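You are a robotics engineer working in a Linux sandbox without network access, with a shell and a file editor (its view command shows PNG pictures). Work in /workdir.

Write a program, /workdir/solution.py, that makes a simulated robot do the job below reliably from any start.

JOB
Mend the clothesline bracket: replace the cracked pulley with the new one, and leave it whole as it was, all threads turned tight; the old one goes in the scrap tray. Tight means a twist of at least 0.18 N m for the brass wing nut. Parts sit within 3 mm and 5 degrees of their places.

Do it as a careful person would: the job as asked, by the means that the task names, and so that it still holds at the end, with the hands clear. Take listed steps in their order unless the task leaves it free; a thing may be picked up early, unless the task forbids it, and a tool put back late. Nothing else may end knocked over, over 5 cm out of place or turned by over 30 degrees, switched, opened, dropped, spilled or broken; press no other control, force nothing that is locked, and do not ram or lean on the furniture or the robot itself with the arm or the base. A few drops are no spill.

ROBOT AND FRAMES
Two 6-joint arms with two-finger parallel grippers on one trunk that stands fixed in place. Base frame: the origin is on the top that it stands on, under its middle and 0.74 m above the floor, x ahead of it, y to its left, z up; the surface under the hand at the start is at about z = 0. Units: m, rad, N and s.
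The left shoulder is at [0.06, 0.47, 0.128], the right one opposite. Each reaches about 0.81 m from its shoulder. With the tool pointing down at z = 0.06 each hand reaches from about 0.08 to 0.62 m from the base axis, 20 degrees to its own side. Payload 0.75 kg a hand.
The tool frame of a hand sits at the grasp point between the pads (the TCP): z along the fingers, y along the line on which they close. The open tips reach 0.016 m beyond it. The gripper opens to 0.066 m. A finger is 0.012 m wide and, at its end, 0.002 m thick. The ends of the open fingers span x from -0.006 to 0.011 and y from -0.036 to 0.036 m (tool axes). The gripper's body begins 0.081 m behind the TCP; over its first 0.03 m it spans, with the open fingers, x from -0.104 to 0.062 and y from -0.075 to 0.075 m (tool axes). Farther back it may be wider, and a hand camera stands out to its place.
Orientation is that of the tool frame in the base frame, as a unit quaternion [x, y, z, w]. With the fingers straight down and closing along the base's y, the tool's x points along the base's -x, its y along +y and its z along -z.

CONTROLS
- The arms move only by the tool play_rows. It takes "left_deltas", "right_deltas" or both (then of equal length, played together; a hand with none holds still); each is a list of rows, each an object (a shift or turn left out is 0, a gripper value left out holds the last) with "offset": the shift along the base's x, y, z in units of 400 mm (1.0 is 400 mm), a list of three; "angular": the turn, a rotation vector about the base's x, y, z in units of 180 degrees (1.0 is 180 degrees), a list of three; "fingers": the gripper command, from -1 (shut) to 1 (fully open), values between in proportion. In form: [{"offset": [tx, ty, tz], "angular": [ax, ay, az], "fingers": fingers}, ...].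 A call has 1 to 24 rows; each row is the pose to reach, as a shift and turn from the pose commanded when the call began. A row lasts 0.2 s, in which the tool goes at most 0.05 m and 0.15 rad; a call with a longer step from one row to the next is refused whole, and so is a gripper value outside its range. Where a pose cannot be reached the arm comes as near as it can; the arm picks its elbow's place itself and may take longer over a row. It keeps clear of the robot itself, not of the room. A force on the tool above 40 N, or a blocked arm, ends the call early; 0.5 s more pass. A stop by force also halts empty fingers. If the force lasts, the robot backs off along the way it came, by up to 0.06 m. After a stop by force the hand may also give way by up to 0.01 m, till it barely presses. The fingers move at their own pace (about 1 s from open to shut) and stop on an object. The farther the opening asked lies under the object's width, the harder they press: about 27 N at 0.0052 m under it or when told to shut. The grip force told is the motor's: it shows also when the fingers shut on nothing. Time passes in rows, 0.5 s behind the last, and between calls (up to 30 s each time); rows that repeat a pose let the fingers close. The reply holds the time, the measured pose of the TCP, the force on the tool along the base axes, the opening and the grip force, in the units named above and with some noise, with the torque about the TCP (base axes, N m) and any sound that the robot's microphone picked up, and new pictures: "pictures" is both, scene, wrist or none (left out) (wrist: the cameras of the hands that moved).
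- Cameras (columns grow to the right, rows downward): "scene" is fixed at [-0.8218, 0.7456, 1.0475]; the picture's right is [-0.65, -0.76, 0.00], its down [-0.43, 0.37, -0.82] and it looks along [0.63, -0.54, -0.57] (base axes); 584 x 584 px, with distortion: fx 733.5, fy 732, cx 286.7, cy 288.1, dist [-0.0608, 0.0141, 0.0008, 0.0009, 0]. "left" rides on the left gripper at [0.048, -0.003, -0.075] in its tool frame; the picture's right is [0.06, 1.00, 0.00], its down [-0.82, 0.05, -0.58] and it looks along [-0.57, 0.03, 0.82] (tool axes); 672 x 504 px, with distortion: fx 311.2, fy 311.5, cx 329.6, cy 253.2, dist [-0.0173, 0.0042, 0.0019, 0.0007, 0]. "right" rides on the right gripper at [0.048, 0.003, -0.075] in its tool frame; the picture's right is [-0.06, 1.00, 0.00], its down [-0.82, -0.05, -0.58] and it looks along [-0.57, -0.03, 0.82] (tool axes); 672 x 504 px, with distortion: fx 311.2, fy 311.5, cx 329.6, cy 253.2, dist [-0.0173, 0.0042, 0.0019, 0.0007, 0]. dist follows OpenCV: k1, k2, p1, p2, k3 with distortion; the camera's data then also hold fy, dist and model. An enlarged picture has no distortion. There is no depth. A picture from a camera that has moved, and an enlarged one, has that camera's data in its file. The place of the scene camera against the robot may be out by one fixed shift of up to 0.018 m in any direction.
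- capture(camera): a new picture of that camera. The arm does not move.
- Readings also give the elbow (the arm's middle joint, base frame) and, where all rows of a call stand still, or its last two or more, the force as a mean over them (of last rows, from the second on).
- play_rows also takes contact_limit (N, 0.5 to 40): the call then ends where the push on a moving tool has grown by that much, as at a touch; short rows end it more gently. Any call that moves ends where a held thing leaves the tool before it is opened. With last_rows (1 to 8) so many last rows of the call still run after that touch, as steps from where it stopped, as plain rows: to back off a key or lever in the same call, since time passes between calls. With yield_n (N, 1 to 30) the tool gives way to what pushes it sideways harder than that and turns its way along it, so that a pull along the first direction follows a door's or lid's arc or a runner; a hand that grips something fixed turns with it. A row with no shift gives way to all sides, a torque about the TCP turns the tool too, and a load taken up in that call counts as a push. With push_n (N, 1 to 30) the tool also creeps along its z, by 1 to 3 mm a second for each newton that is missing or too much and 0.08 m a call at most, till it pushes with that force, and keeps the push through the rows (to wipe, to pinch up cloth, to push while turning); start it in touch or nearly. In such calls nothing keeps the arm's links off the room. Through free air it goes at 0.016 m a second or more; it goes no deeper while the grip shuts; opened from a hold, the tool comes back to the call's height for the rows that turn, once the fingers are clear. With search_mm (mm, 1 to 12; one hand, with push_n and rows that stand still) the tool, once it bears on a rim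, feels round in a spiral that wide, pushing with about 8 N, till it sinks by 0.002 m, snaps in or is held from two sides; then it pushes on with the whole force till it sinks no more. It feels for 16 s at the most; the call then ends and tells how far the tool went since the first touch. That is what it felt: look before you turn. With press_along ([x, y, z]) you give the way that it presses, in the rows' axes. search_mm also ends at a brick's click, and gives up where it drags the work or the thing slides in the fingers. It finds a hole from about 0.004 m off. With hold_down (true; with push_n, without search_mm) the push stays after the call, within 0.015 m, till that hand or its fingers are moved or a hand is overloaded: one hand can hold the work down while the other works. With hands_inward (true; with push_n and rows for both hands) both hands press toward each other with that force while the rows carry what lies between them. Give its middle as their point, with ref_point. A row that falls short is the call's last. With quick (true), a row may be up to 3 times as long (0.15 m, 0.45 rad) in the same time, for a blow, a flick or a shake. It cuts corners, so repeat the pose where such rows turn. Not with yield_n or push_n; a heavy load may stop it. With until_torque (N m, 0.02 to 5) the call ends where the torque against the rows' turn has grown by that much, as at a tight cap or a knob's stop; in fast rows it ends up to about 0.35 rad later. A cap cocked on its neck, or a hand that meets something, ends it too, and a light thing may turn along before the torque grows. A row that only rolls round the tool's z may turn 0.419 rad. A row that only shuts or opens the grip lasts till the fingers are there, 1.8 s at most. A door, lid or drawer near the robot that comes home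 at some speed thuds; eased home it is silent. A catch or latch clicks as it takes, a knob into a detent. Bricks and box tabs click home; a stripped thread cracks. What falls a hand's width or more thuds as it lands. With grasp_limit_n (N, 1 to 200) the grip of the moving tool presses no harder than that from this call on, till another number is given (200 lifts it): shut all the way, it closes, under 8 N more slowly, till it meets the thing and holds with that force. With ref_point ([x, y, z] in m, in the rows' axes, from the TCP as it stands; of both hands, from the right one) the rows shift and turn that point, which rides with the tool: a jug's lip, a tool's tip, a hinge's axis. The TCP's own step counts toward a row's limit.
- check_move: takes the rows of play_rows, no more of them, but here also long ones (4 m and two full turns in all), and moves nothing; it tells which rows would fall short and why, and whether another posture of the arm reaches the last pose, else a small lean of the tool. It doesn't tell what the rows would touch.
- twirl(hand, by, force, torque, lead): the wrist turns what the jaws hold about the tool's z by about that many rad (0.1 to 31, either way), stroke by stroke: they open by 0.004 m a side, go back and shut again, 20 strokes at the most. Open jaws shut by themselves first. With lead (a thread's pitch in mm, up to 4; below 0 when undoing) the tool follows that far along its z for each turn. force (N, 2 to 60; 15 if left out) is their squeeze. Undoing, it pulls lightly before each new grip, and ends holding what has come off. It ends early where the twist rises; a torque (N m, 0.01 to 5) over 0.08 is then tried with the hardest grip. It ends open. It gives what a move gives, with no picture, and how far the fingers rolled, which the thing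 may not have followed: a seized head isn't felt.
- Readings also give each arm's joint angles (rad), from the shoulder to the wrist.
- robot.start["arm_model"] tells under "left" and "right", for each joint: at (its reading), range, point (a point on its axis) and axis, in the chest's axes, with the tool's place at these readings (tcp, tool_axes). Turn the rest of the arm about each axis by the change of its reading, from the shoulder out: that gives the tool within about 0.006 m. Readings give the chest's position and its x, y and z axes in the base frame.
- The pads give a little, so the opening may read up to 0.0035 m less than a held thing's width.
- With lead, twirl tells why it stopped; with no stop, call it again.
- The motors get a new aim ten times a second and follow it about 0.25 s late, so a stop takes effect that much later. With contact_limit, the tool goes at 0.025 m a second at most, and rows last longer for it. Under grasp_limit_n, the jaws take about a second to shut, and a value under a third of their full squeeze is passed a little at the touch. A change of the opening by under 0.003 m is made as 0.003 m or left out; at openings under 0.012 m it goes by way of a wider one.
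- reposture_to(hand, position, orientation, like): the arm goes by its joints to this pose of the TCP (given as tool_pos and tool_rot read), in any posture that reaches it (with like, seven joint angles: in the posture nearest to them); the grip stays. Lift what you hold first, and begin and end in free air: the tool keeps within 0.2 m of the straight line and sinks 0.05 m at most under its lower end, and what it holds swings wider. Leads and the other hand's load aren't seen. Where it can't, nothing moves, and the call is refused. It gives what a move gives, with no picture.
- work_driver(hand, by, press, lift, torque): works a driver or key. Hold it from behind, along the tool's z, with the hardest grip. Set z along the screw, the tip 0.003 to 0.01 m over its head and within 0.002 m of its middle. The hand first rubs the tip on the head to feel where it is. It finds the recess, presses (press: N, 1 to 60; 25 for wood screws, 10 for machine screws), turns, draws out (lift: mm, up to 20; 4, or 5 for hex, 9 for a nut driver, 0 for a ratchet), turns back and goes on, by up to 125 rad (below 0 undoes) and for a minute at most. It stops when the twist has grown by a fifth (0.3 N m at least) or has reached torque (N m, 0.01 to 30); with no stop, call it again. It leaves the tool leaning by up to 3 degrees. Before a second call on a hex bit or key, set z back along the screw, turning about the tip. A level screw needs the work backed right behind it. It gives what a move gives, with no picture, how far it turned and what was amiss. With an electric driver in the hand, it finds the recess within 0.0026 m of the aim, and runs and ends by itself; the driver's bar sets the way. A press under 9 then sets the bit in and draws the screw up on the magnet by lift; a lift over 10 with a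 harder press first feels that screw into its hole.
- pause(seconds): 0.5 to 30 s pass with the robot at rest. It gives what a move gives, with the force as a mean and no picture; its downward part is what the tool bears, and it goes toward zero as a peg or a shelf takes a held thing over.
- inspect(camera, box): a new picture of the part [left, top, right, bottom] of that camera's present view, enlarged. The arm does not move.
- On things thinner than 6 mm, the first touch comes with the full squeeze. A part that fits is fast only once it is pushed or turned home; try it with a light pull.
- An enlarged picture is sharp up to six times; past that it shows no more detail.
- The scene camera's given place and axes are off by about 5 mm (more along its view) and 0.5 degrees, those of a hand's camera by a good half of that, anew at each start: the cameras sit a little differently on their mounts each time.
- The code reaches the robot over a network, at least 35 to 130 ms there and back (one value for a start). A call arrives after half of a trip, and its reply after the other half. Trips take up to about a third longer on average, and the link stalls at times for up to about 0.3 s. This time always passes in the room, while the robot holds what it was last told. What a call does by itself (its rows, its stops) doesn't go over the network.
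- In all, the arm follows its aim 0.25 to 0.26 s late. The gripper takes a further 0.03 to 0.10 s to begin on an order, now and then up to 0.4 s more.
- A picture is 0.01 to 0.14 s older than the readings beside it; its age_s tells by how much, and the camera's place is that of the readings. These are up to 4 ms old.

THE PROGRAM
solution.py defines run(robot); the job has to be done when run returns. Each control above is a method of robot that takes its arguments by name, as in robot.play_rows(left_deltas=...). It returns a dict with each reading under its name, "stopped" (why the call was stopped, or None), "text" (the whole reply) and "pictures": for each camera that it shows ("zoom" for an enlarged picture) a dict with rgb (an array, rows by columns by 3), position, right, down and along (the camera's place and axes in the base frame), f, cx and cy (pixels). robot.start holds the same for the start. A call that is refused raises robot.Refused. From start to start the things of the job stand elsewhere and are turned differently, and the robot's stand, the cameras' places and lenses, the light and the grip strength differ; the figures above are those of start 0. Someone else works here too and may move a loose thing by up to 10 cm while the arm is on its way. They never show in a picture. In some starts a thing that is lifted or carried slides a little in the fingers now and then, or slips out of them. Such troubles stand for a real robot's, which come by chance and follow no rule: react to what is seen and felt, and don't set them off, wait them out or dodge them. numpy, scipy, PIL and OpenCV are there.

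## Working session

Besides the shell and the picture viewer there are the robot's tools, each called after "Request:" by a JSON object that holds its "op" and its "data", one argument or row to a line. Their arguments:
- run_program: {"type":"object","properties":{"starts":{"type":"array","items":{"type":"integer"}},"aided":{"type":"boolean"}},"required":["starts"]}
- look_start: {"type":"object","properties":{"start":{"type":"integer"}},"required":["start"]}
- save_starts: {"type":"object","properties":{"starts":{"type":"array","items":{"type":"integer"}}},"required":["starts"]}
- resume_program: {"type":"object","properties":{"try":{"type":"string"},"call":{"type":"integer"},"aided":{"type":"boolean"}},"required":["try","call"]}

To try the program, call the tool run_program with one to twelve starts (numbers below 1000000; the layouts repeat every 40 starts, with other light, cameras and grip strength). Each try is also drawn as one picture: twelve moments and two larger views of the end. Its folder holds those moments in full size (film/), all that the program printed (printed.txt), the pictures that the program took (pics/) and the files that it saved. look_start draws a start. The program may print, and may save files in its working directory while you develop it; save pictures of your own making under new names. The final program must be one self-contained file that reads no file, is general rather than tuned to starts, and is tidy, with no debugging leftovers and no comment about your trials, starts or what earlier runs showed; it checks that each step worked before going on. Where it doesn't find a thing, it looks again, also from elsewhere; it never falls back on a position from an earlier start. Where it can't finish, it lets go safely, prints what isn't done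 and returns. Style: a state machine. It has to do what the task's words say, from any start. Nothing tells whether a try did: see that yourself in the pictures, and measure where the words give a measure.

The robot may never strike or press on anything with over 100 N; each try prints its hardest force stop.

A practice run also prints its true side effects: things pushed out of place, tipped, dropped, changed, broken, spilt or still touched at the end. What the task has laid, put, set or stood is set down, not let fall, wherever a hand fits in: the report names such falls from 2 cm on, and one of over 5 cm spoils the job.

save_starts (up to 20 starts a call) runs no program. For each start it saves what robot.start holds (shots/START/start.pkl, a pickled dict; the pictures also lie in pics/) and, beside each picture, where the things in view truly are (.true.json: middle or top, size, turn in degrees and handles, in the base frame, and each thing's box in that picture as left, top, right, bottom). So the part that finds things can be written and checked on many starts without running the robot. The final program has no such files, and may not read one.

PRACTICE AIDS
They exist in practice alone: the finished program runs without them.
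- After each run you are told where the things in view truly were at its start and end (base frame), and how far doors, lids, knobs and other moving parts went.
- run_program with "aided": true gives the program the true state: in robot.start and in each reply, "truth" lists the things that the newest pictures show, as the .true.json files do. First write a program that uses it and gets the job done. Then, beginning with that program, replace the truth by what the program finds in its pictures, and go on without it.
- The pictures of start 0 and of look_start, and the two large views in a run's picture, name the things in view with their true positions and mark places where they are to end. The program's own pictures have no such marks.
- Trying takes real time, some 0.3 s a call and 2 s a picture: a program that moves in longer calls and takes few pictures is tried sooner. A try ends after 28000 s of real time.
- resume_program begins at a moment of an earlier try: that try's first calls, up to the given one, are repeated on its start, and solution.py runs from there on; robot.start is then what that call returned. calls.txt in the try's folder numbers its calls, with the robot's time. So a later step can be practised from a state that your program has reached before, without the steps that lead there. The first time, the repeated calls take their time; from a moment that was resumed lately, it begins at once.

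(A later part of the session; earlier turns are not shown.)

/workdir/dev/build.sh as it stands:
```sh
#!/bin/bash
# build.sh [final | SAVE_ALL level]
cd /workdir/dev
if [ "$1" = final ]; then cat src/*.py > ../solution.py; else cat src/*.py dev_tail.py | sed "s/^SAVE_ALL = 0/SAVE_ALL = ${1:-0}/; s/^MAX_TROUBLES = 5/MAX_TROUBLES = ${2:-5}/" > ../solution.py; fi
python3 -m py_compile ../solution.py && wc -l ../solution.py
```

```bash
cd /workdir/dev; cat src/50_plan.py
```

```text
# ---------------------------------------------------------------- planning

# A hand's pose at a thing, and the way (a unit vector) along which it comes and goes.
Move = namedtuple('Move', 'cost arm pose way')
NO_MOVE = Move(np.inf, None, None, None)
HOVER = 0.075
LEAN = 0.73         # the most that a hand may lean at the table
COLUMN = disc(28, range(0, 127, 14), corners=16)      # the space that a pulley sweeps on its way down


def crowding(distances):
    """What it costs to come that near to the obstacles (the last axis)."""
    cost = 3 * (np.clip(1 - distances / 0.025, 0, None) ** 2 + np.clip(1 - distances / 0.005, 0, None) ** 2).sum(axis=-1)
    return np.where(distances.min(axis=-1) < -0.003, np.inf, cost)


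class Planner:
    """Chooses hands, grasps, free spots and routes."""

    def __init__(self, room):
        self.room = room

    def best(self, options, clouds, without):
        """The cheapest of the moves that the robot can make.  clouds(move) is the space that one sweeps."""
        options = [move._replace(cost=move.cost + max(move.arm.strain(shifted(move.pose, move.way * step)) for step in (0, HOVER)))
                   for move in options]
        options = sorted((move for move in options if move.cost < np.inf), key=lambda move: move.cost)[:160]
        if not options:
            return NO_MOVE
        costs = crowding(self.room.distances(np.array([clouds(move) for move in options]), without))
        costs += [move.cost for move in options]
        refusals = 0
        for k in np.argsort(costs):
            _, arm, pose, way = options[k]
            if costs[k] == np.inf or refusals == 12:
                break
            low = arm.joints_for(pose, None, 0.1)
            high = None if low is None else arm.joints_for(shifted(pose, way * HOVER), low, 0.06)
            if high is not None:
                if arm.accepts(arm.overhead(high) + arm.line(high, low, 0.02), True):
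                    return options[k]._replace(cost=costs[k])
                refusals += 1
        return NO_MOVE

    def pick(self, arm, thing, grasps):
        """The best of the grasps, coming from above or along the leaning fingers."""
        hand, loose = hand_points(thing.kind.opening), thing.place != 'seat'

        def clouds(move):
            return np.vstack([apply(move.pose, hand) + move.way * step for step in (0, 0.02, 0.045, HOVER)]
                             + [apply(thing.pose, thing.kind.points) + move.way * step for step in (0.015, 0.03, 0.045, 0.06) if loose])
        options = []
        for grasp in grasps:
            pose = thing.pose @ grasp
            lean = np.pi - tilt_of(pose)
            cost = 2 * lean + 8 * max(np.pi - tilt_of(grasp) - LEAN, 0) + 0.05 * abs(yaw_from(arm.pose, pose))
            if lean < LEAN + 0.1:
                options += [Move(cost, arm, pose, way) for way in [UP] + [-pose[:3, 2]] * int(loose and lean > 0.1)]
        return self.best(options, clouds, [thing])

    def drag(self, arm, tray, shift):
        """The best pinch on the tray's wall for drawing it by shift."""
        hand = hand_points(TRAY.opening)
        options = [Move(0, arm, tray.pose @ grasp, UP) for grasp in TRAY.grasps[0]]
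        return self.best(options, lambda move: np.vstack([apply(move.pose, hand) + UP * step + shift * share
                                                          for step in (0, 0.03, HOVER) for share in (0, 1)]), [tray])

    def put(self, arm, thing, in_hand, goals):
        """The best hand pose that brings the held thing to one of the goals, given as (cost, pose)."""
        hand, count = hand_points(thing.kind.opening), len(thing.kind.grasps[0])
        seated = any(goal[2, 3] > 0.05 for _, goal in goals)
        points = hand if seated else np.vstack([hand, apply(in_hand, thing.kind.points)])
        options = [Move(cost, arm, goal @ at(yaw=yaw) @ inverse(in_hand), UP) for cost, goal in goals for yaw in angles(count)]
        options = [move._replace(cost=move.cost + 0.1 * abs(yaw_from(arm.pose, move.pose))) for move in options]
        return self.best(options, lambda move: np.vstack([apply(move.pose, points) + UP * step
                                                          for step in (0, 0.02, 0.045, HOVER)]), [thing])

    @staticmethod
    def grasps(thing):
        """The thing's groups of grasps.  A tipped one is taken across its x axis, so that leaning stands it up."""
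        if tilt_of(thing.pose) < 0.6 or not thing.kind.tilts:
            return thing.kind.grasps
        tilt = np.arctan2(*thing.pose[2, 1:3])
        upright = at(z=thing.kind.girth[0]) @ turned(x=-tilt) @ at(z=0.002)
        return [[upright @ turned(x=lean) @ grasp_at(0, yaw) for yaw in (-np.pi / 2, np.pi / 2)] for lean in np.linspace(-LEAN, LEAN, 7)]

    def transfer(self, thing, goals):
        """The best pick from which the same hand can go on to a goal, or else the best pick of all."""
        picks = sorted(((self.pick(arm, thing, grasps), grasps[0]) for arm in self.room.arms for grasps in self.grasps(thing)),
                       key=lambda entry: entry[0].cost)
        best, least = picks[0][0], picks[0][0].cost + 12
        for move, grasp in picks:
            if goals and move.cost < least:
                total = move.cost + self.put(move.arm, thing, inverse(grasp), goals).cost
                if total < least:
                    best, least = move, total
        return best

    def spots(self, thing, near, arms):
        """Free places on the table for the thing, as (cost, pose): near a pose, and within the arms' reach."""
        room, steps = self.room, np.arange(-0.3, 0.31, 0.02)
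        yaws = yaw_of(room.bracket) + angles(4)[:max(4 // len(thing.kind.grasps[0]), 1)]
        poses = [at(near[0, 3] + x, near[1, 3] + y, 0, yaw) for x in steps for y in steps for yaw in yaws]
        points = np.array([apply(pose, thing.kind.points) for pose in poses])
        space = np.minimum(room.distances(points, [thing], unknown=False).min(axis=1), room.lookup(room.margin, points).min(axis=1) - 0.02)
        costs = [3 * apart(pose, near) + 100 * max(0.05 - clear, 0) + 30 * max(0.12 - room.lookup(room.margin, pose[:3, 3]), 0)
                 + sum(arm.strain(pose @ grasp_at(0, 0)) for arm in arms)
                 if clear > 0.02 and pose[0, 3] > 0.06 and room.lookup(room.free, pose[:3, 3]) else np.inf
                 for pose, clear in zip(poses, space)]
        return [(costs[k], poses[k]) for k in np.argsort(costs)[:6 * len(yaws) + 4] if costs[k] < np.inf]

    def seats(self, thing):
        """The ways in which a thing fits its seat, as (cost, pose).  The bar should go back as it was."""
        yaws = angles(6, np.pi) if thing.kind is NUT else angles(2) if thing.kind is BAR else [0]
        return [(yaw * (thing.kind is BAR), self.room.seat_of(thing) @ at(yaw=yaw)) for yaw in yaws]

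    def tray_spots(self):
        """The places in the tray that are most open from above, as (cost, pose)."""
        room = self.room
        poses = [level(room.tray.pose) @ at(x, y, 0.004) for x in np.linspace(-0.021, 0.021, 7) for y in np.linspace(-0.016, 0.016, 5)]
        costs = crowding(room.distances(np.array([apply(pose, COLUMN) for pose in poses]), [room.old])) / 2
        return [(costs[k], poses[k]) for k in np.argsort(costs)[:6] if costs[k] < np.inf]

    def headroom(self, tray):
        """The space beside a pulley that comes down near the middle of a tray with that pose."""
        poses = [level(tray) @ at(x, y) for x in (-0.01, 0, 0.01) for y in (-0.006, 0, 0.006)]
        return self.room.distances(np.array([apply(pose, COLUMN) for pose in poses]), self.room.things, False).min(axis=1).max()

    def strokes(self, nut, last):
        """The hand's pose in the middle of the half turn in which it works the nut on its stud.

        The last stroke of tightening is shorter, and begins along the nut's wings.
        """
        seat, hand = self.room.seat_of(nut), hand_points(NUT.opening)
        yaws = yaw_from(seat, nut.pose) + 0.2 + angles(2) if last else angles(48)
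        phases = [0, -0.8, -1.65] if last else [0, 0.8, 1.65, 0.8, 0, -0.8, -1.65]
        options = [(arm, seat @ grasp_at(HUB, yaw)) for arm in self.room.arms for yaw in yaws]
        sweep = np.vstack([apply(turned(z=-phase), hand) for phase in np.linspace(-1.7, max(phases) + 0.05, 9)])
        costs = crowding(self.room.distances(np.array([apply(pose, sweep) for _, pose in options]), [nut]))
        costs += [arm.strain(pose) + 0.05 * abs(wrap(2 * yaw_of(inverse(seat) @ pose) + np.pi)) for arm, pose in options]
        for k in np.argsort(costs):
            arm, pose = options[k]
            joints = arm.joints_for(pose, None, 0.1) if costs[k] < np.inf else None
            high = None if joints is None else arm.joints_for(shifted(pose, UP * HOVER), joints, 0.06)
            if high is not None:
                rolls = [arm.rolled(joints, phase) for phase in phases]
                if abs(np.array(rolls)[:, 5]).max() < arm.limits[5, 1] - 0.08 and arm.accepts(arm.overhead(high) + rolls, True):
                    return Move(costs[k], arm, pose, UP)
        return NO_MOVE

    def route(self, arm, pose):
        """The joint angles at the corners of a clear way to the pose: up, across and down."""
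        end, start = arm.joints_for(pose), arm.where(arm.aim)
        if end is None:
            raise Trouble(f'the {arm.side} hand cannot reach {pose[:3, 3].round(3)}')
        points = hand_points(max(arm.width, 0.05))
        if arm.load:
            points = np.vstack([points, apply(arm.load.in_hand, arm.load.kind.points)])
        routes, least = [], np.inf
        heights = np.unique(np.maximum(np.arange(0.06, 0.34, 0.03), min(start[2, 3], pose[2, 3])))
        for cost, height, bow in sorted((3 * height + 4 * bow, height, bow) for height in heights for bow in (0, 0.07, 0.14)):
            if cost > least + 0.5:
                break
            a, b = (shifted(p, UP * max(height - p[2, 3], 0)) for p in (start, pose))
            stops = [arm.joints_for(a, arm.aim), arm.joints_for(b, end)]
            if bow and not any(stop is None for stop in stops):
                middle, joints = (a[:3, 3] + b[:3, 3]) / 2, (stops[0] + stops[1]) / 2
                away = middle * [1, 1, 0] + [0.02, 0, 0]
                stops.insert(1, arm.joints_for(frame(arm.where(joints)[:3, :3], middle + bow * away / np.linalg.norm(away)), joints))
            if any(stop is None for stop in stops):
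                continue
            swept = np.vstack([apply(p, points) for leg in zip(stops, stops[1:]) for p, _ in arm.between(*leg, 0.025)])
            distances = np.r_[self.room.distances(swept[None])[0], swept[:, 2].min()]
            routes.append((cost + crowding(distances - 0.008), stops + [end]))
            least = min(least, routes[-1][0])
        for cost, stops in sorted(routes, key=lambda route: route[0])[:6]:
            if cost < np.inf and arm.accepts([q for leg in zip([arm.aim] + stops, stops) for q in arm.line(*leg, 0.04)]):
                return stops
        raise Trouble(f'the {arm.side} hand has no clear way to {pose[:3, 3].round(3)}')
```

```bash
cd /workdir/dev; cat src/60_job.py
```

```text
# ---------------------------------------------------------------- the job

class Job:
    """The state machine.  Each state is a method that returns the next state."""

    # Where a hand looks from, at a height that clears everything: x, distance to its own side, yaw, lean.
    LOOKOUTS = [(0.34, 0.2, 0, 0), (0.27, 0.17, 0, 0), (0.19, 0.17, 0, 0), (0.11, 0.17, 0, 0),
                (0.06, 0.2, 1.57, 0), (0.06, 0.2, 3.07, 0), (0.03, 0.2, 3.07, -0.3)]
    HIGH = 0.3
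    FIRM, TIGHT = 0.25, 0.36        # twists above the free-running reading: the least and the aim (0.18 N m is asked for)

    def __init__(self, robot):
        self.robot = robot
        self.arms = [Arm(robot, 'left'), Arm(robot, 'right')]
        self.room = Room(self.arms)
        self.plan = Planner(self.room)
        self.thing = None           # what the present state works on
        self.troubles = Counter()
        self.idle_twist = {arm: [] for arm in self.arms}
        self.tray_drawn = self.checked = False

    def run(self):
        state = self.survey
        for _ in range(150):
            try:
                state = state()
            except (Trouble, self.robot.Refused) as trouble:
                print(f'{state.__name__}: {trouble}')
                self.troubles[state.__name__, self.thing] += 1
                state = self.recover if max(self.troubles.values()) <= 8 else None
            if state is None:
                break
        self.finish()

    # ---- states

    def survey(self):
        """Align the cameras, then find the bracket, the tray, the new pulley and the free table."""
        room, views = self.room, []
        for arm in self.arms:
            arm.play(arm.line(arm.aim, arm.must_reach(self.home(arm), None), 0.04), 0.066)
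        for arm in self.arms:
            shots = [arm.capture()]
            shift = -0.03 * self.troubles['survey', None]
            for x, y, yaw, lean in self.LOOKOUTS + [(0.15, 0.25, 1.57, 0), (0.25, 0.4, 0, 0)]:
                pose = hand_down(x + shift * (x > 0.1), y * arm.outward, self.HIGH, -yaw * arm.outward, lean)
                arm.play(arm.line(arm.aim, arm.must_reach(pose, None), 0.04))
                if len(shots) <= len(self.LOOKOUTS):
                    shots.append(arm.capture())
            arm.gains = white_balance(shots[:5])
            if not any(arm.align_camera(shot) for shot in shots):
                raise Trouble(f'the {arm.side} camera does not show its fingers')
            views += [arm.view(shot) for shot in shots]
        if room.bracket is None and not room.find_bracket(views):
            raise Trouble('the bracket is not in sight')
        for thing in (room.tray, room.new):
            room.search(views, thing)
        room.map_table(views)
        return self.decide

    def decide(self):
        """Choose the next step from where the things are."""
        room = self.room
        to_swap = room.old.place == 'seat' or room.new.place != 'seat'
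        steps = [(self.find, thing, thing.place is None) for thing in reversed(room.things)]
        steps += [(self.lay_aside, thing, thing.place == 'astray') for thing in room.nuts]
        steps += [(self.unscrew, nut, nut.place == 'seat' and (to_swap or room.bar.place != 'seat')) for nut in room.nuts]
        steps += [(self.lay_aside, thing, thing.place == 'astray') for thing in (room.new, room.old, room.bar)]
        steps += [(self.lay_aside, room.bar, to_swap and room.bar.place == 'seat'),
                  (self.scrap, room.old, room.old.place != 'tray'),
                  (self.mount, room.new, room.new.place != 'seat'),
                  (self.mount, room.bar, room.bar.place != 'seat')]
        steps += [(self.mount, nut, nut.place != 'seat') for nut in room.nuts]
        steps += [(self.tighten, nut, not nut.tight) for nut in room.nuts]
        for state, self.thing, due in steps + [(self.inspect, None, not self.checked)]:
            if due:
                print(state.__name__, self.thing.name if self.thing else '')
                return state
        return None

    def find(self):
        """Look round for a thing that is not where it was, nearest places first, and then at it from close by."""
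        room, thing = self.room, self.thing
        fallen = thing.pose is not None and thing is not room.tray
        last = room.bracket if thing.pose is None else thing.pose
        points = [(x, y) for x in (-0.04, 0.07, 0.18, 0.29, 0.37) for y in np.arange(-0.36, 0.37, 0.18)]
        for point in [last[:2, 3]] + sorted(points, key=lambda point: apart(at(*point), last)):
            view = self.look_at(at(*point), 0.2 + 0.02 * (self.troubles['find', thing] % 3))
            if view and (room.search([view], thing, fallen) or thing.pose is not None and room.follow(view, thing)):
                room.classify(thing)
                view = self.look_at(thing.pose, thing.pose[2, 3] + 0.1)
                if not view or room.search([view], thing, fallen) or room.follow(view, thing):
                    room.classify(thing)
                    return self.decide
                thing.pose, thing.place = last, None
        raise Trouble(f'the {thing.name} is not in sight')

    def unscrew(self):
        nut = self.thing
        work = self.begin_strokes(nut)
        arm = work.arm
        for stroke in range(40):
            self.grip_nut(work, nut, 1)
            nut.tight, before = False, arm.pose
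            arm.twist(nut.pose[:3, 3], np.pi / 2 - self.phase(work), 0.0005)
            nut.pose = nut.pose @ at(yaw=yaw_from(before, arm.pose))
            if (stroke >= 12 or self.room.offset(nut)[2] > 0.004) and self.comes_off(arm):
                self.lift(arm, nut, UP, 0.03)
                self.set_aside(arm, nut)
                return self.decide
            arm.fingers(NUT.opening)
        raise Trouble('the wing nut does not come off')

    def lay_aside(self):
        arm = self.pick(self.thing, [])
        if arm:
            self.set_aside(arm, self.thing)
        return self.decide

    def scrap(self):
        """Put the cracked pulley in the tray."""
        room, old = self.room, self.thing
        if self.plan.headroom(room.tray.pose) < 0.008 and not self.tray_drawn and self.troubles['free_tray', room.tray] < 2:
            self.thing = room.tray
            return self.free_tray
        arm = self.pick(old, self.plan.tray_spots())
        for _ in range(4 if arm else 0):
            move = self.plan.put(arm, old, old.in_hand, self.plan.tray_spots())
            if move is NO_MOVE or move.cost > 40:
                self.set_aside(arm, old, self.arms)
                break
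            before = room.tray.pose
            self.travel(arm, shifted(move.pose, UP * (HOVER + 0.02)))
            view = self.look(arm)
            if not room.follow(view, room.tray) and not room.search([view], room.tray):
                self.set_aside(arm, old)
                room.tray.place = None
                break
            if apart(before, room.tray.pose) < 0.004 and abs(yaw_from(before, room.tray.pose)) < 0.1:
                self.set_down(arm, old, move.pose @ old.in_hand)
                break
        else:
            if arm:
                raise Trouble('the scrap tray does not stay in its place')
        return self.decide

    def free_tray(self):
        """Draw the tray a little way out from under the bracket."""
        room, tray = self.room, self.thing
        options = []
        for way, length in itertools.product(angles(16), (0.012, 0.02, 0.028, 0.036)):
            shift = length * at(yaw=way)[:3, 0]
            pose = shifted(tray.pose, shift)
            if room.distances(apply(pose, TRAY.points)[None], [tray]).min() > 0.006:
                options.append((length - 3 * min(self.plan.headroom(pose), 0.016), shift))
        for _, shift in sorted(options, key=lambda option: option[0])[:6]:
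            move = min((self.plan.drag(arm, tray, shift) for arm in self.arms), key=lambda move: move.cost)
            if move is not NO_MOVE:
                if self.close_on(move, tray):
                    self.tray_drawn = True
                    move.arm.settle(shifted(move.arm.pose, shift), 0.003)
                    self.release(move.arm, tray, 'table')
                return self.decide
        raise Trouble('the scrap tray cannot be drawn into the open')

    def mount(self):
        """Put the new pulley on its axle, the bar on its studs or a wing nut on its stud."""
        room, thing = self.room, self.thing
        arm = self.pick(thing, self.plan.seats(thing))
        if arm:
            move = self.plan.put(arm, thing, thing.in_hand, self.plan.seats(thing))
            if move is NO_MOVE:
                self.set_aside(arm, thing, self.arms)
            else:
                self.thread(arm, thing, move.pose, *{room.new: (0.027, 0), room.bar: (0.0245, 0)}.get(thing, (0.0145, 0.0065)))
                self.release(arm, thing, 'seat')
        return self.decide

    def tighten(self):
        nut, bears = self.thing, False
        work = self.begin_strokes(nut)
        for _ in range(24):
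            arm = work.arm
            self.grip_nut(work, nut, -1)
            height, before = self.room.offset(nut)[2], arm.pose
            twist = self.drive(work, nut, 0.004 * (height > 0.0045))
            nut.pose = nut.pose @ at(yaw=yaw_from(before, arm.pose))
            arm.fingers(NUT.opening)
            if twist > (self.FIRM if bears else self.TIGHT):
                arm.rise(0.055)
                nut.tight = True
                return self.decide if height < 0.003 else self.unscrew
            if twist > 0.1 and not bears:
                arm.rise(0.055)
                self.refind(arm, nut)
                work, bears = self.begin_strokes(nut, True) or self.begin_strokes(nut), True
        raise Trouble('the wing nut does not come tight')

    def inspect(self):
        """See once more that everything is where it belongs."""
        room = self.room
        for thing in room.nuts + [room.bar, room.tray, room.old]:
            view = self.look_at(thing.pose, thing.pose[2, 3] + 0.13)
            if view and not room.follow(view, thing):
                thing.place = None
            elif view:
                room.classify(thing)
        self.checked = all(thing.place == 'seat' for thing in room.nuts + [room.bar]) and room.old.place == 'tray'
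        return self.decide

    def recover(self):
        """Get both hands free and clear, and forget the place of the loose thing that gave trouble."""
        for arm in self.arms:
            thing = arm.load
            if thing and arm.width > 0.001:
                self.thing = thing
                arm.rise(0.03)
                self.set_aside(arm, thing)
                continue
            if thing:
                thing.pose, thing.place = arm.pose @ thing.in_hand, None
            if arm.pose[2, 3] < 0.15:
                arm.let_go(self.thing.kind.opening if self.thing else 0.066)
                arm.rise(0.05)
            arm.load = None
        if self.thing and self.thing.place in ('table', 'astray'):
            self.thing.place = None
        return self.survey if not self.room.free.any() else self.decide

    def finish(self):
        room = self.room
        for arm in self.arms:
            try:
                if arm.load:
                    self.set_aside(arm, arm.load)
                if room.free.any():
                    self.travel(arm, self.home(arm))
            except (Trouble, self.robot.Refused) as trouble:
                print(f'finish: {trouble}')
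        undone = [f'the {thing.name} is not in its place' for thing in room.nuts + [room.bar, room.new] if thing.place != 'seat']
        undone += ['a wing nut is not tight' for nut in room.nuts if not nut.tight]
        undone += ['the cracked pulley is not in the scrap tray'] * (room.old.place != 'tray')
        print('Not done: ' + '; '.join(undone) if undone else 'Done: the bracket is mended.')

    # ---- steps that the states share

    def home(self, arm):
        return hand_down(0.25, 0.4 * arm.outward, self.HIGH)

    def travel(self, arm, pose, opening=None):
        """Take the hand to the pose, with the other one out of the way."""
        for other in self.arms:
            if other is not arm and apart(other.pose, self.home(other)) > 0.05:
                self.fly(other, self.home(other), None)
        self.fly(arm, pose, opening)

    def fly(self, arm, pose, opening):
        for stop in self.plan.route(arm, pose):
            if abs(stop - arm.aim).max() > 0.003:
                arm.play(arm.line(arm.aim, stop, 0.03), opening)
        if opening and abs(arm.width - opening) > 0.002:
            arm.fingers(opening)

    def look(self, arm):
        view = arm.view()
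        self.room.align(view)
        self.room.furnish(view)
        return view

    def look_at(self, pose, height):
        """A view from above the pose, or None if no hand gets there."""
        hand = hand_points(0.066)
        options = [Move(0.1 * abs(wrap(yaw)) + 2 * abs(lean) + 0.5 * apart(arm.pose, pose), arm,
                        hand_down(*pose[:2, 3], 0, yaw, lean) @ at(z=-height), UP * 0.1)
                   for arm in self.arms for yaw in angles(8) for lean in (0, -0.4, 0.4)]
        move = self.plan.best(options, lambda move: apply(move.pose, hand), [])
        if move is NO_MOVE:
            return None
        self.travel(move.arm, move.pose, 0.066)
        return self.look(move.arm)

    def refind(self, arm, thing):
        """Look for the thing under the hand.  Gives how far it is from where it was thought to be."""
        room, view = self.room, self.look(arm)
        before = thing.pose
        if not room.follow(view, thing) and (thing.place == 'seat' or not room.search([view], thing, thing is not room.tray)):
            thing.place = None
            raise Trouble(f'the {thing.name} is not where it was')
        return apart(before, thing.pose) + 0.02 * np.linalg.norm(gap(before, thing.pose)[3:])

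    def close_on(self, move, thing):
        """Bring the fingers round the thing by sight and shut them.  Gives False if it has moved."""
        arm = move.arm
        grasp = inverse(thing.pose) @ move.pose
        self.travel(arm, shifted(move.pose, move.way * HOVER), thing.kind.opening)
        if self.refind(arm, thing) > 0.008:
            return False
        arm.settle(shifted(thing.pose @ grasp, move.way * (thing.kind.height + 0.008)), 0.002)
        if self.refind(arm, thing) > 0.008:
            arm.shift(move.way * 0.05)
            return False
        for _ in range(3):
            arm.settle(thing.pose @ grasp)
            self.refind(arm, thing)
            if np.linalg.norm(gap(thing.pose @ grasp, arm.pose)[:3]) < 0.002:
                break
        self.shut(arm, thing)
        return True

    @staticmethod
    def shut(arm, thing):
        thing.in_hand = inverse(arm.pose) @ thing.pose
        arm.fingers(0.0)
        across = thing.kind.girth and abs(thing.in_hand[1, 0]) > 0.7
        if not -0.0045 < arm.width - (thing.kind.girth[1] if across else thing.kind.width) < 0.003:
            raise Trouble(f'the fingers missed the {thing.name} (opening {arm.width:.4f})')

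    def lift(self, arm, thing, way, length):
        arm.load, thing.place = thing, 'hand'
        if not arm.shift(way * length, 0.006, contact_limit=22):
            arm.load = thing.place = None
            raise Trouble(f'the {thing.name} does not come free')
        thing.tight = False
        self.room.measure_hold(arm.view(), thing)

    def watch_load(self, arm):
        """Look at the held thing and at the bracket.  Gives the thing's offset from its seat."""
        view, thing = self.look(arm), arm.load
        if not self.room.measure_hold(view, thing):
            raise Trouble(f'the {thing.name} does not show in the fingers')
        thing.pose = view.tool @ thing.in_hand
        return self.room.offset(thing)

    def pick(self, thing, goals):
        """Pick the thing up, if possible with a hand that can go on to a goal.  Gives that arm or None."""
        move = self.plan.transfer(thing, goals)
        if move is NO_MOVE:
            raise Trouble(f'no hand can get at the {thing.name}')
        if not self.close_on(move, thing):
            return None
        self.lift(move.arm, thing, move.way, 0.05)
        return move.arm

    def set_aside(self, arm, thing, arms=None):
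        """Lay the held thing on a free part of the table that the given arms reach, as upright as it will go."""
        lean = np.arctan2(thing.in_hand[2, 1], -thing.in_hand[2, 2])
        stance = resting(thing.kind, at(), np.clip(lean, -LEAN, LEAN) - lean)
        move = self.plan.put(arm, thing, thing.in_hand @ inverse(stance), self.plan.spots(thing, arm.pose, arms or [arm]))
        if move is NO_MOVE:
            raise Trouble(f'there is no room for the {thing.name}')
        goal = move.pose @ thing.in_hand
        self.travel(arm, shifted(move.pose, UP * 0.05))
        self.set_down(arm, thing, goal)

    def set_down(self, arm, thing, goal):
        self.room.measure_hold(self.look(arm), thing)
        for height in (0.034, 0.004):
            arm.settle(shifted(goal, UP * height) @ inverse(thing.in_hand), 0.002)
        arm.shift(-0.008 * UP, 0.003)
        self.release(arm, thing, 'table')

    def thread(self, arm, thing, pose, length, rest):
        """Lower the held thing over a pin of that length, till it is rest above its seat."""
        room = self.room
        hover = thing.seat @ at(z=length + 0.006, yaw=yaw_from(room.seat_of(thing), pose @ thing.in_hand))
        self.travel(arm, shifted(pose, UP * (length + 0.03)))
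        self.watch_load(arm)
        for attempt in range(5):
            for _ in range(4):
                arm.settle(room.bracket @ hover @ inverse(thing.in_hand), 0.0008)
                offset = self.watch_load(arm)
                if np.hypot(*offset[:2]) < 0.001:
                    break
            # Seeking by feel would turn a wing nut in the fingers, so that is steered in by sight first.
            if thing.kind is NUT and attempt < 3:
                offset = self.steer_in(arm, offset, length, rest)
            else:
                for _ in range(2):
                    arm.seek()
                    offset = self.watch_load(arm)
                    if offset[2] < rest + 0.004 or np.hypot(*offset[:2]) > 0.004:
                        break
            if np.hypot(*offset[:2]) < 0.006 and offset[2] < rest + 0.004 and tilt_of(thing.pose) < 0.2:
                return
            arm.shift(UP * (length + 0.015 - offset[2]), 0.006)
            if np.pi - tilt_of(thing.in_hand) > 0.25 and thing.kind is NUT:
                break
        raise Trouble(f'the {thing.name} does not go on')

    def steer_in(self, arm, offset, length, rest):
        """Rest the held thing lightly on the pin's tip, nudge it to the middle till it sinks, and follow it down."""
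        arm.shift(UP * (length - 0.006 - offset[2]), 0.002)
        for _ in range(10):
            offset = self.watch_load(arm)
            aside = np.hypot(*offset[:2])
            if offset[2] < rest + 0.002 or aside > 0.005:
                break
            if offset[2] < length - 0.002 and aside < 0.0015:
                arm.shift(UP * (rest - offset[2]) / 1.5, 0.002)
            else:
                arm.shift(-offset * [1, 1, 0] * max(1, 0.001 / aside) - 0.0004 * UP)
        return offset

    def release(self, arm, thing, place):
        """Open the fingers, rise, and see where the thing has stayed."""
        arm.relax()
        thing.pose, thing.place = arm.pose @ thing.in_hand, place
        arm.let_go(thing.kind.opening)
        arm.rise(0.055)
        self.refind(arm, thing)
        self.room.classify(thing)

    def begin_strokes(self, nut, last=False):
        """Take a hand over the nut.  Gives the plan of its strokes, or None if there is none for the last one."""
        work = self.plan.strokes(nut, last)
        if work is NO_MOVE:
            if last:
                return None
            raise Trouble('no hand can work the wing nut')
        self.travel(work.arm, shifted(work.pose, UP * HOVER), NUT.opening)
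        self.refind(work.arm, nut)
        return work

    @staticmethod
    def phase(work):
        """How far the hand is turned from the middle of its stroke."""
        return yaw_from(work.pose, work.arm.where(work.arm.aim))

    def grip_nut(self, work, nut, sense):
        """Take the nut by its hub, along its wings, early in a stroke of that sense."""
        arm = work.arm
        for attempt in range(5):
            start = sense * max(wrap(sense * yaw_from(work.pose, nut.pose) + 0.45, np.pi) - 0.45, -np.pi / 2 - 0.08)
            pose = at(*nut.pose[:3, 3]) @ grasp_at(HUB + max(-self.room.offset(nut)[2], 0), yaw_of(work.pose) + np.pi + start)
            error, roll = apply(inverse(arm.pose), pose[:3, 3]), start - self.phase(work)
            if attempt and (abs(error) < [0.0015, 0.002, 0.0015]).all() and abs(roll) < 0.2:
                break
            if abs(roll) > 0.3:
                if error[2] < 0.02:
                    arm.shift(0.028 * UP, 0.03)
                arm.roll(roll)
            arm.settle(shifted(pose, UP * 0.026 * (error[2] > 0.04)))
            self.refind(arm, nut)
        self.shut(arm, nut)

    @staticmethod
    def comes_off(arm):
        """Pull lightly on the held nut.  If its thread still holds it, the hand goes back."""
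        start, height = arm.where(arm.aim), arm.pose[2, 3]
        for step in (0.007, 0.004, 0.004, 0.004, 0.004):
            arm.shift(step * UP)
            if arm.force[2] < -8:
                break
            if arm.pose[2, 3] - height > 0.007:
                return True
        arm.glide(start)
        return False

    def drive(self, work, nut, push):
        """Screw the nut down to the end of the stroke, or till it is tight.  Gives the twist that it bears.

        The hand aims deeper by push while it turns, to start the thread.
        """
        arm, pivot, idle, twists = work.arm, nut.pose[:3, 3], self.idle_twist[work.arm], [0.0, 0.0]
        if push:
            arm.shift(-push * UP)
        while (left := np.pi / 2 + self.phase(work)) > 0.06 and np.mean(twists[-2:]) < self.TIGHT and len(twists) < 50:
            if len(twists) % 16 != 2:
                arm.twist(pivot, -0.06)
            elif arm.twist(pivot, -left, -0.0005 * left / np.pi, until_torque=0.1):
                idle.append(arm.torque[2])
            twists.append(arm.torque[2] - (np.median(idle[-5:]) if idle else 0.15))
        if push:
            arm.shift(push * UP)
        return np.mean(twists[-2:])


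def run(robot):
    Job(robot).run()
```

```bash
cd /workdir; ls runs | tail -20; cat dev/mkdrop.sh; cat dev/dev_drop.py; cat dev/dev_drop2.py; cat dev/dev_tail.py
```

```text
029_start235
029_start237
029_start238
029_start239
030_start216
030_start231
030_start237
030_start238
031_start41
031_start42
031_start45
031_start47
031_start49
031_start92
032_start41
032_start42
032_start45
032_start47
032_start49
032_start92
cd /workdir/dev; ./build.sh 1 25; cat dev_drop2.py >> ../solution.py; sed -i "s/_S\['t'\] > 2700/_S['t'] > 4000/" ../solution.py; python3 -m py_compile ../solution.py; python3 -m pyflakes ../solution.py 2>/dev/null | head; date

# ---- dev: collect pictures of fallen things
_R = np.random.default_rng()
def _truth_of(th, near, seen):
    key = {'wing nut': 'brass wing nut', 'new pulley': 'pulley'}.get(th.name, th.name)
    T = [t for t in _S['truth'] or [] if t['name'] == key and 'centre' in t and all(np.linalg.norm(np.subtract(t['centre'], s)) > 0.006 for s in seen)]
    return min(T, key=lambda t: np.linalg.norm(t['centre'] - near)) if T else None
_SEEN = []
def _drop(job, arm, th, length):
    room = job.room
    off = np.r_[_R.normal(0, 0.003, 2), length + _R.uniform(0.005, 0.03)]
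    arm.settle(shifted(level(arm.pose @ th.in_hand), room.seat_of(th)[:3, 3] + off - (arm.pose @ th.in_hand)[:3, 3]) @ inverse(th.in_hand), 0.003)
    off = job.watch_load(arm)
    near = th.pose[:3, 3].copy(); last = th.pose.copy()
    arm.let_go(0.066); th.place = None; arm.rise(0.04)
    seen = _SEEN + [np.array(t['centre']) for t in _S['truth'] if t['name'] == 'pulley' and abs(t['centre'][2] - 0.068) < 0.002 and np.linalg.norm(t['centre'][:2] - room.bracket[:2, 3]) > 0.05]
    if th is room.nuts[0]: seen = seen + [np.array(t['centre']) for t in _S['truth'] if t['name'] == 'brass wing nut' and np.linalg.norm(t['centre'][:2] - near[:2]) > 0.1]
    t = None
    for k in range(3):
        if k and t is None: break
        v = job.look_at(last if not k else at(*t['centre'][:2]), 0.2 if not k else max(t['centre'][2] + 0.085, 0.12) + 0.03 * (k == 1))
        if v is None: continue
        t = _truth_of(th, near, seen) or t
        room.furnish(v, [th])
        _pk.dump(dict(pic=v.pic, gains=v.arm.gains, pose=v.pose, tool=v.tool, below=[([tuple(p) for p in b], w) for b, w in v.below], above=[([tuple(p) for p in b], w) for b, w in v.above], body=[tuple(p) for p in th.kind.body], where=last, held=False, truth=t, name=th.name, bracket=room.bracket), open('d%04d_%s_%d.pkl' % (_S['n'], th.name.split()[0], k), 'wb'))
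    _bi.print('DROP', th.name, _mm(off), '->', t and (_mm(np.array(t['centre']) - room.bracket[:3, 3]), t['yaw'], t['tilt']))
    if t: _SEEN.append(np.array(t['centre']))
    th.place = 'tray' if th is room.old else 'table'; th.pose = at(-0.3, 0.69)
    if th is not room.nuts[0] and th is not room.nuts[1] and (not t or t['centre'][2] > 0.04) or th is room.new: raise _Stop()
@_wrap(Job, 'set_aside')
def _(f, s, arm, th, arms=None):
    if th in s.room.nuts: return _drop(s, arm, th, 0.0145)
    if th is s.room.bar and _R.random() < 0.4: return _drop(s, arm, th, 0.0245)
    return f(s, arm, th, arms)
@_wrap(Job, 'scrap')
def _(f, s):
    arm = s.pick(s.room.old, [])
    if arm: _drop(s, arm, s.room.old, 0.027)
    return s.decide
@_wrap(Job, 'thread')
def _(f, s, arm, th, pose, length, rest):
    s.travel(arm, shifted(pose, UP * (length + 0.03))); s.watch_load(arm); _drop(s, arm, th, length)

# ---- dev: let each thing fall once, and leave the rest to the program's recovery
_R = np.random.default_rng(); _DROPPED = set()
def _drop(job, arm, th, length):
    _DROPPED.add(th); room = job.room
    off = np.r_[_R.normal(0, 0.003, 2), length + _R.uniform(0.005, 0.03)]
    arm.settle(shifted(level(arm.pose @ th.in_hand), room.seat_of(th)[:3, 3] + off - (arm.pose @ th.in_hand)[:3, 3]) @ inverse(th.in_hand), 0.003)
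    arm.load = None; arm.fingers(0.066); arm.fingers(0.0) if False else None; arm.load = th; arm.width = 0.0
    raise Trouble(f'DROPPED the {th.name}')
@_wrap(Job, 'set_aside')
def _(f, s, arm, th, arms=None):
    if th not in _DROPPED and th in s.room.nuts + [s.room.bar] and _R.random() < (0.8 if th.kind is NUT else 0.3) and apart(arm.pose, s.room.seat_of(th)) < 0.02: return _drop(s, arm, th, 0.0145 if th.kind is NUT else 0.0245)
    return f(s, arm, th, arms)
@_wrap(Job, 'pick')
def _(f, s, th, goals):
    seated = th.place == 'seat'; arm = f(s, th, goals)
    if arm and th is s.room.old and seated and th not in _DROPPED: _drop(s, arm, th, 0.027)
    return arm
@_wrap(Job, 'thread')
def _(f, s, arm, th, pose, length, rest):
    if th in _DROPPED or th is s.room.bar and _R.random() < 0.6: return f(s, arm, th, pose, length, rest)
    s.travel(arm, shifted(pose, UP * (length + 0.03))); s.watch_load(arm); _drop(s, arm, th, length)
@_wrap(Job, 'tighten')
def _(f, s): raise _Stop()


# ---- development instrumentation (not part of the final program) ----
import pickle as _pk, time as _time, builtins as _bi, os as _os
np.set_printoptions(precision=4, suppress=True, linewidth=250)
_LOG = open('dbg.txt', 'w'); _S = {'n': 0, 't': 0, 'truth': None, 'shot': 0, 'last': None, 'pic': None}
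def dbg(*a): _bi.print('%4d %6.1f' % (_S['n'], _S['t']), *a, file=_LOG, flush=True)
class _Stop(Exception): pass
def print(*a):
    dbg('##', *a); t = ' '.join(str(x) for x in a)
    if ':' in t:
        _bi.print(_S['n'], t); _S['tr'] = _S.get('tr', 0) + 1
        if _S['tr'] == MAX_TROUBLES: raise _Stop()
MAX_TROUBLES = 5
def _mm(v): return (np.asarray(v) * 1e3).round(1).tolist()
class _Rec:
    def __init__(s, robot): s._r = robot; s.start = robot.start; s.Refused = robot.Refused
    def __getattr__(s, name):
        f = getattr(s._r, name)
        def call(**k):
            _S['n'] += 1
            try: r = f(**k)
            except s.Refused as e: dbg('   REFUSED', name, str(e)[:200]); raise
            _S['t'] = r.get('time', _S['t'])
            if _S['t'] > 2700: dbg('## TIME'); raise _Stop()
            if name == 'capture': _S['truth'] = r.get('truth'); _S['pic'] = list(r['pictures'].values())[0]
            if name == 'check_move' and 'fall short' in r['text']: dbg('   check:', r['text'][:400])
            if name == 'play_rows':
                h = 'left' if 'left_deltas' in k else 'right'
                x = [l for l in r['text'].split('\n') if not l.startswith(('left_', 'right_', 'chest', 'time', 'truth', 'stops so')) and 'joints allow' not in l]
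                o = {a: b for a, b in k.items() if 'deltas' not in a and a != 'press_along'}
                if x or o or np.linalg.norm(r[h + '_force']) > 22: dbg('   play', h, len(k[h + '_deltas']), o, _mm(r[h + '_tool_pos']), 'F', r[h + '_force'], 'Tz', r[h + '_torque'][2], 'w', r[h + '_width'], [l[:110] for l in x] or '')
            return r
        return call
def _true(th, pose):
    key = {'wing nut': 'brass wing nut', 'new pulley': 'pulley'}.get(th.name, th.name)
    T = [t for t in _S['truth'] or [] if t['name'] == key and 'centre' in t]
    if not T or pose is None: return ''
    t = min(T, key=lambda t: np.linalg.norm(t['centre'] - pose[:3, 3])); c = apply(pose, UP * th.kind.height / 2)
    return 'TRUE %s y%d t%d err %s' % (_mm(t['centre']), t['yaw'], t['tilt'], _mm(c - t['centre']))
def _p(pose): return 'None' if pose is None else '%s y%.0f t%.1f' % (_mm(pose[:3, 3]), np.degrees(yaw_of(pose)), np.degrees(tilt_of(pose) if tilt_of(pose) < 2.3 else np.pi - tilt_of(pose)))
def _save(view, body, pose, held, tag, ok):
    if not hasattr(view, 'pic') or (ok and not _os.environ.get('ALL') and not SAVE_ALL): return
    pic = view.pic; K = np.eye(3); K[:2, :2] = np.diag(view.focus); K[:2, 2] = view.centre
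    name = 'v%04d_%s%s' % (view.n, tag, '' if ok else '_FAIL')
    im = cv2.undistort(np.ascontiguousarray(pic['rgb']), K, np.array(pic['dist'], float))[..., ::-1].copy()
    for c, P, p, n in view.outline(body, pose, held):
        for a, b in zip(p, view.edges(c.colour, p, n, 2)): cv2.circle(im, (int(round(a[0])), int(round(a[1]))), 0, (255, 255, 0) if abs(b) < 1.2 else (255, 0, 255), -1)
    cv2.imwrite(name + '.jpg', im, [1, 92])
    _pk.dump(dict(pic=pic if not ok else None, gains=view.arm.gains, pose=view.pose, tool=view.tool, below=[([tuple(p) for p in b], w) for b, w in view.below], above=[([tuple(p) for p in b], w) for b, w in view.above], body=[tuple(p) for p in body], where=pose, held=held), open(name + '.pkl', 'wb'))
def _wrap(cls, name):
    def deco(g):
        f = getattr(cls, name); raw = cls.__dict__[name]
        h = lambda *a, **k: g(f, *a, **k)
        h.__name__ = name
        setattr(cls, name, staticmethod(h) if isinstance(raw, staticmethod) else h)
    return deco
@_wrap(Arm, 'view')
def _(f, s, picture=None):
    v = f(s, picture); v.pic = picture or _S['pic']; v.n = _S['n']; return v
@_wrap(View, 'fit')
def _(f, s, *a, **k):
    r = f(s, *a, **k); _S['fit'] = '%.2f/%d' % (r.support, r.edges); _S['fits'] = _S.get('fits', []) + [_S['fit']]; return r
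@_wrap(Room, 'align')
def _(f, s, view):
    a = view.arm; b = inverse(s.bracket) @ a.where(view.joints); _S['fits'] = []; ok = f(s, view)
    e = gap(inverse(s.bracket) @ a.where(view.joints), b)
    dbg('   align', a.side, ok, _S['fits'], _mm(e[:3]), np.degrees(e[3:]).round(1).tolist())
    if SAVE_ALL > 1: s.furnish(view, s.assembly()[1], bracket=False); _save(view, s.assembly()[0], s.bracket, False, 'align', True)
    return ok
@_wrap(Room, 'follow')
def _(f, s, view, th):
    b = th.pose; _S['fits'] = []; ok = f(s, view, th)
    dbg('  follow', th.name, ok, _S['fits'], _p(th.pose), 'd', _mm(th.pose[:3, 3] - b[:3, 3]), 'tool', _mm(apply(inverse(view.tool), th.pose[:3, 3])), _true(th, th.pose)); _save(view, th.kind.body, th.pose, False, 'follow', ok); return ok
@_wrap(Room, 'search')
def _(f, s, views, th, *a):
    _S['fits'] = []; ok = f(s, views, th, *a); dbg('  search', th.name, ok, th.place, _S['fit'], _p(th.pose), _true(th, th.pose))
    if len(views) == 1 and th.pose is not None: _save(views[0], th.kind.body, th.pose, False, 'search', ok)
    return ok
@_wrap(Room, 'measure_hold')
def _(f, s, view, th):
    _S['fits'] = []; ok = f(s, view, th); w = view.tool @ th.in_hand
    dbg('  hold', th.name, ok, _S['fits'], _p(th.in_hand), 'w', view.width, 'at', _p(w), _true(th, w)); _save(view, th.kind.body, w, True, 'hold', ok); return ok
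@_wrap(Job, 'watch_load')
def _(f, s, arm):
    o = f(s, arm); dbg('   offset', _mm(o)); return o
@_wrap(Arm, 'settle')
def _(f, s, pose, *a):
    n = _S['n']; f(s, pose, *a); dbg('   settle', _S['n'] - n, _p(pose), _mm(s.pose[:3, 3] - pose[:3, 3]), 'F', s.force.tolist())
@_wrap(Arm, 'twist')
def _(f, s, pivot, angle, *a, **k):
    r = f(s, pivot, angle, *a, **k); dbg('   twist %.2f' % angle, 'Tz', s.torque[2], 'F', s.force.tolist(), 'w', s.width, 'j7 %.2f' % s.joints[5]); return r
@_wrap(Arm, 'shift')
def _(f, s, d, *a, **k):
    p = s.pose[:3, 3]; r = f(s, d, *a, **k); dbg('   shift', _mm(d), '->', _mm(s.pose[:3, 3] - p), 'F', s.force.tolist(), 'w', s.width, r); return r
@_wrap(Arm, 'rise')
def _(f, s, h):
    p = s.pose; f(s, h); dbg('   rise', 'in tool axes', _mm(apply(inverse(p), s.pose[:3, 3])), 'F', s.force.tolist())
for _n in ('transfer', 'put', 'strokes', 'drag'):
    @_wrap(Planner, _n)
    def _(f, s, *a, _n=_n):
        t = _time.process_time(); m = f(s, *a); dbg(' plan', _n, 'none' if m.arm is None else '%s %.2f %s %s' % (m.arm.side, m.cost, _p(m.pose), m.way.round(2)), '%.1fs' % (_time.process_time() - t)); return m
@_wrap(Planner, 'route')
def _(f, s, arm, pose):
    t = _time.process_time(); r = f(s, arm, pose); dbg('  route', arm.side, [(arm.where(q)[:3, 3] * 1e3).round().astype(int).tolist() for q in r], '%.1fs' % (_time.process_time() - t)); return r
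SAVE_ALL = 0
def run(robot):
    job = Job(_Rec(robot))
    try: job.run()
    except _Stop: pass
    except Exception:
        import traceback; dbg(traceback.format_exc()); _bi.print(traceback.format_exc()[-600:])
    dbg('bracket', _p(job.room.bracket), [a.slack for a in job.arms])
    _bi.print('calls', _S['n'], 'time', _S['t'])
```

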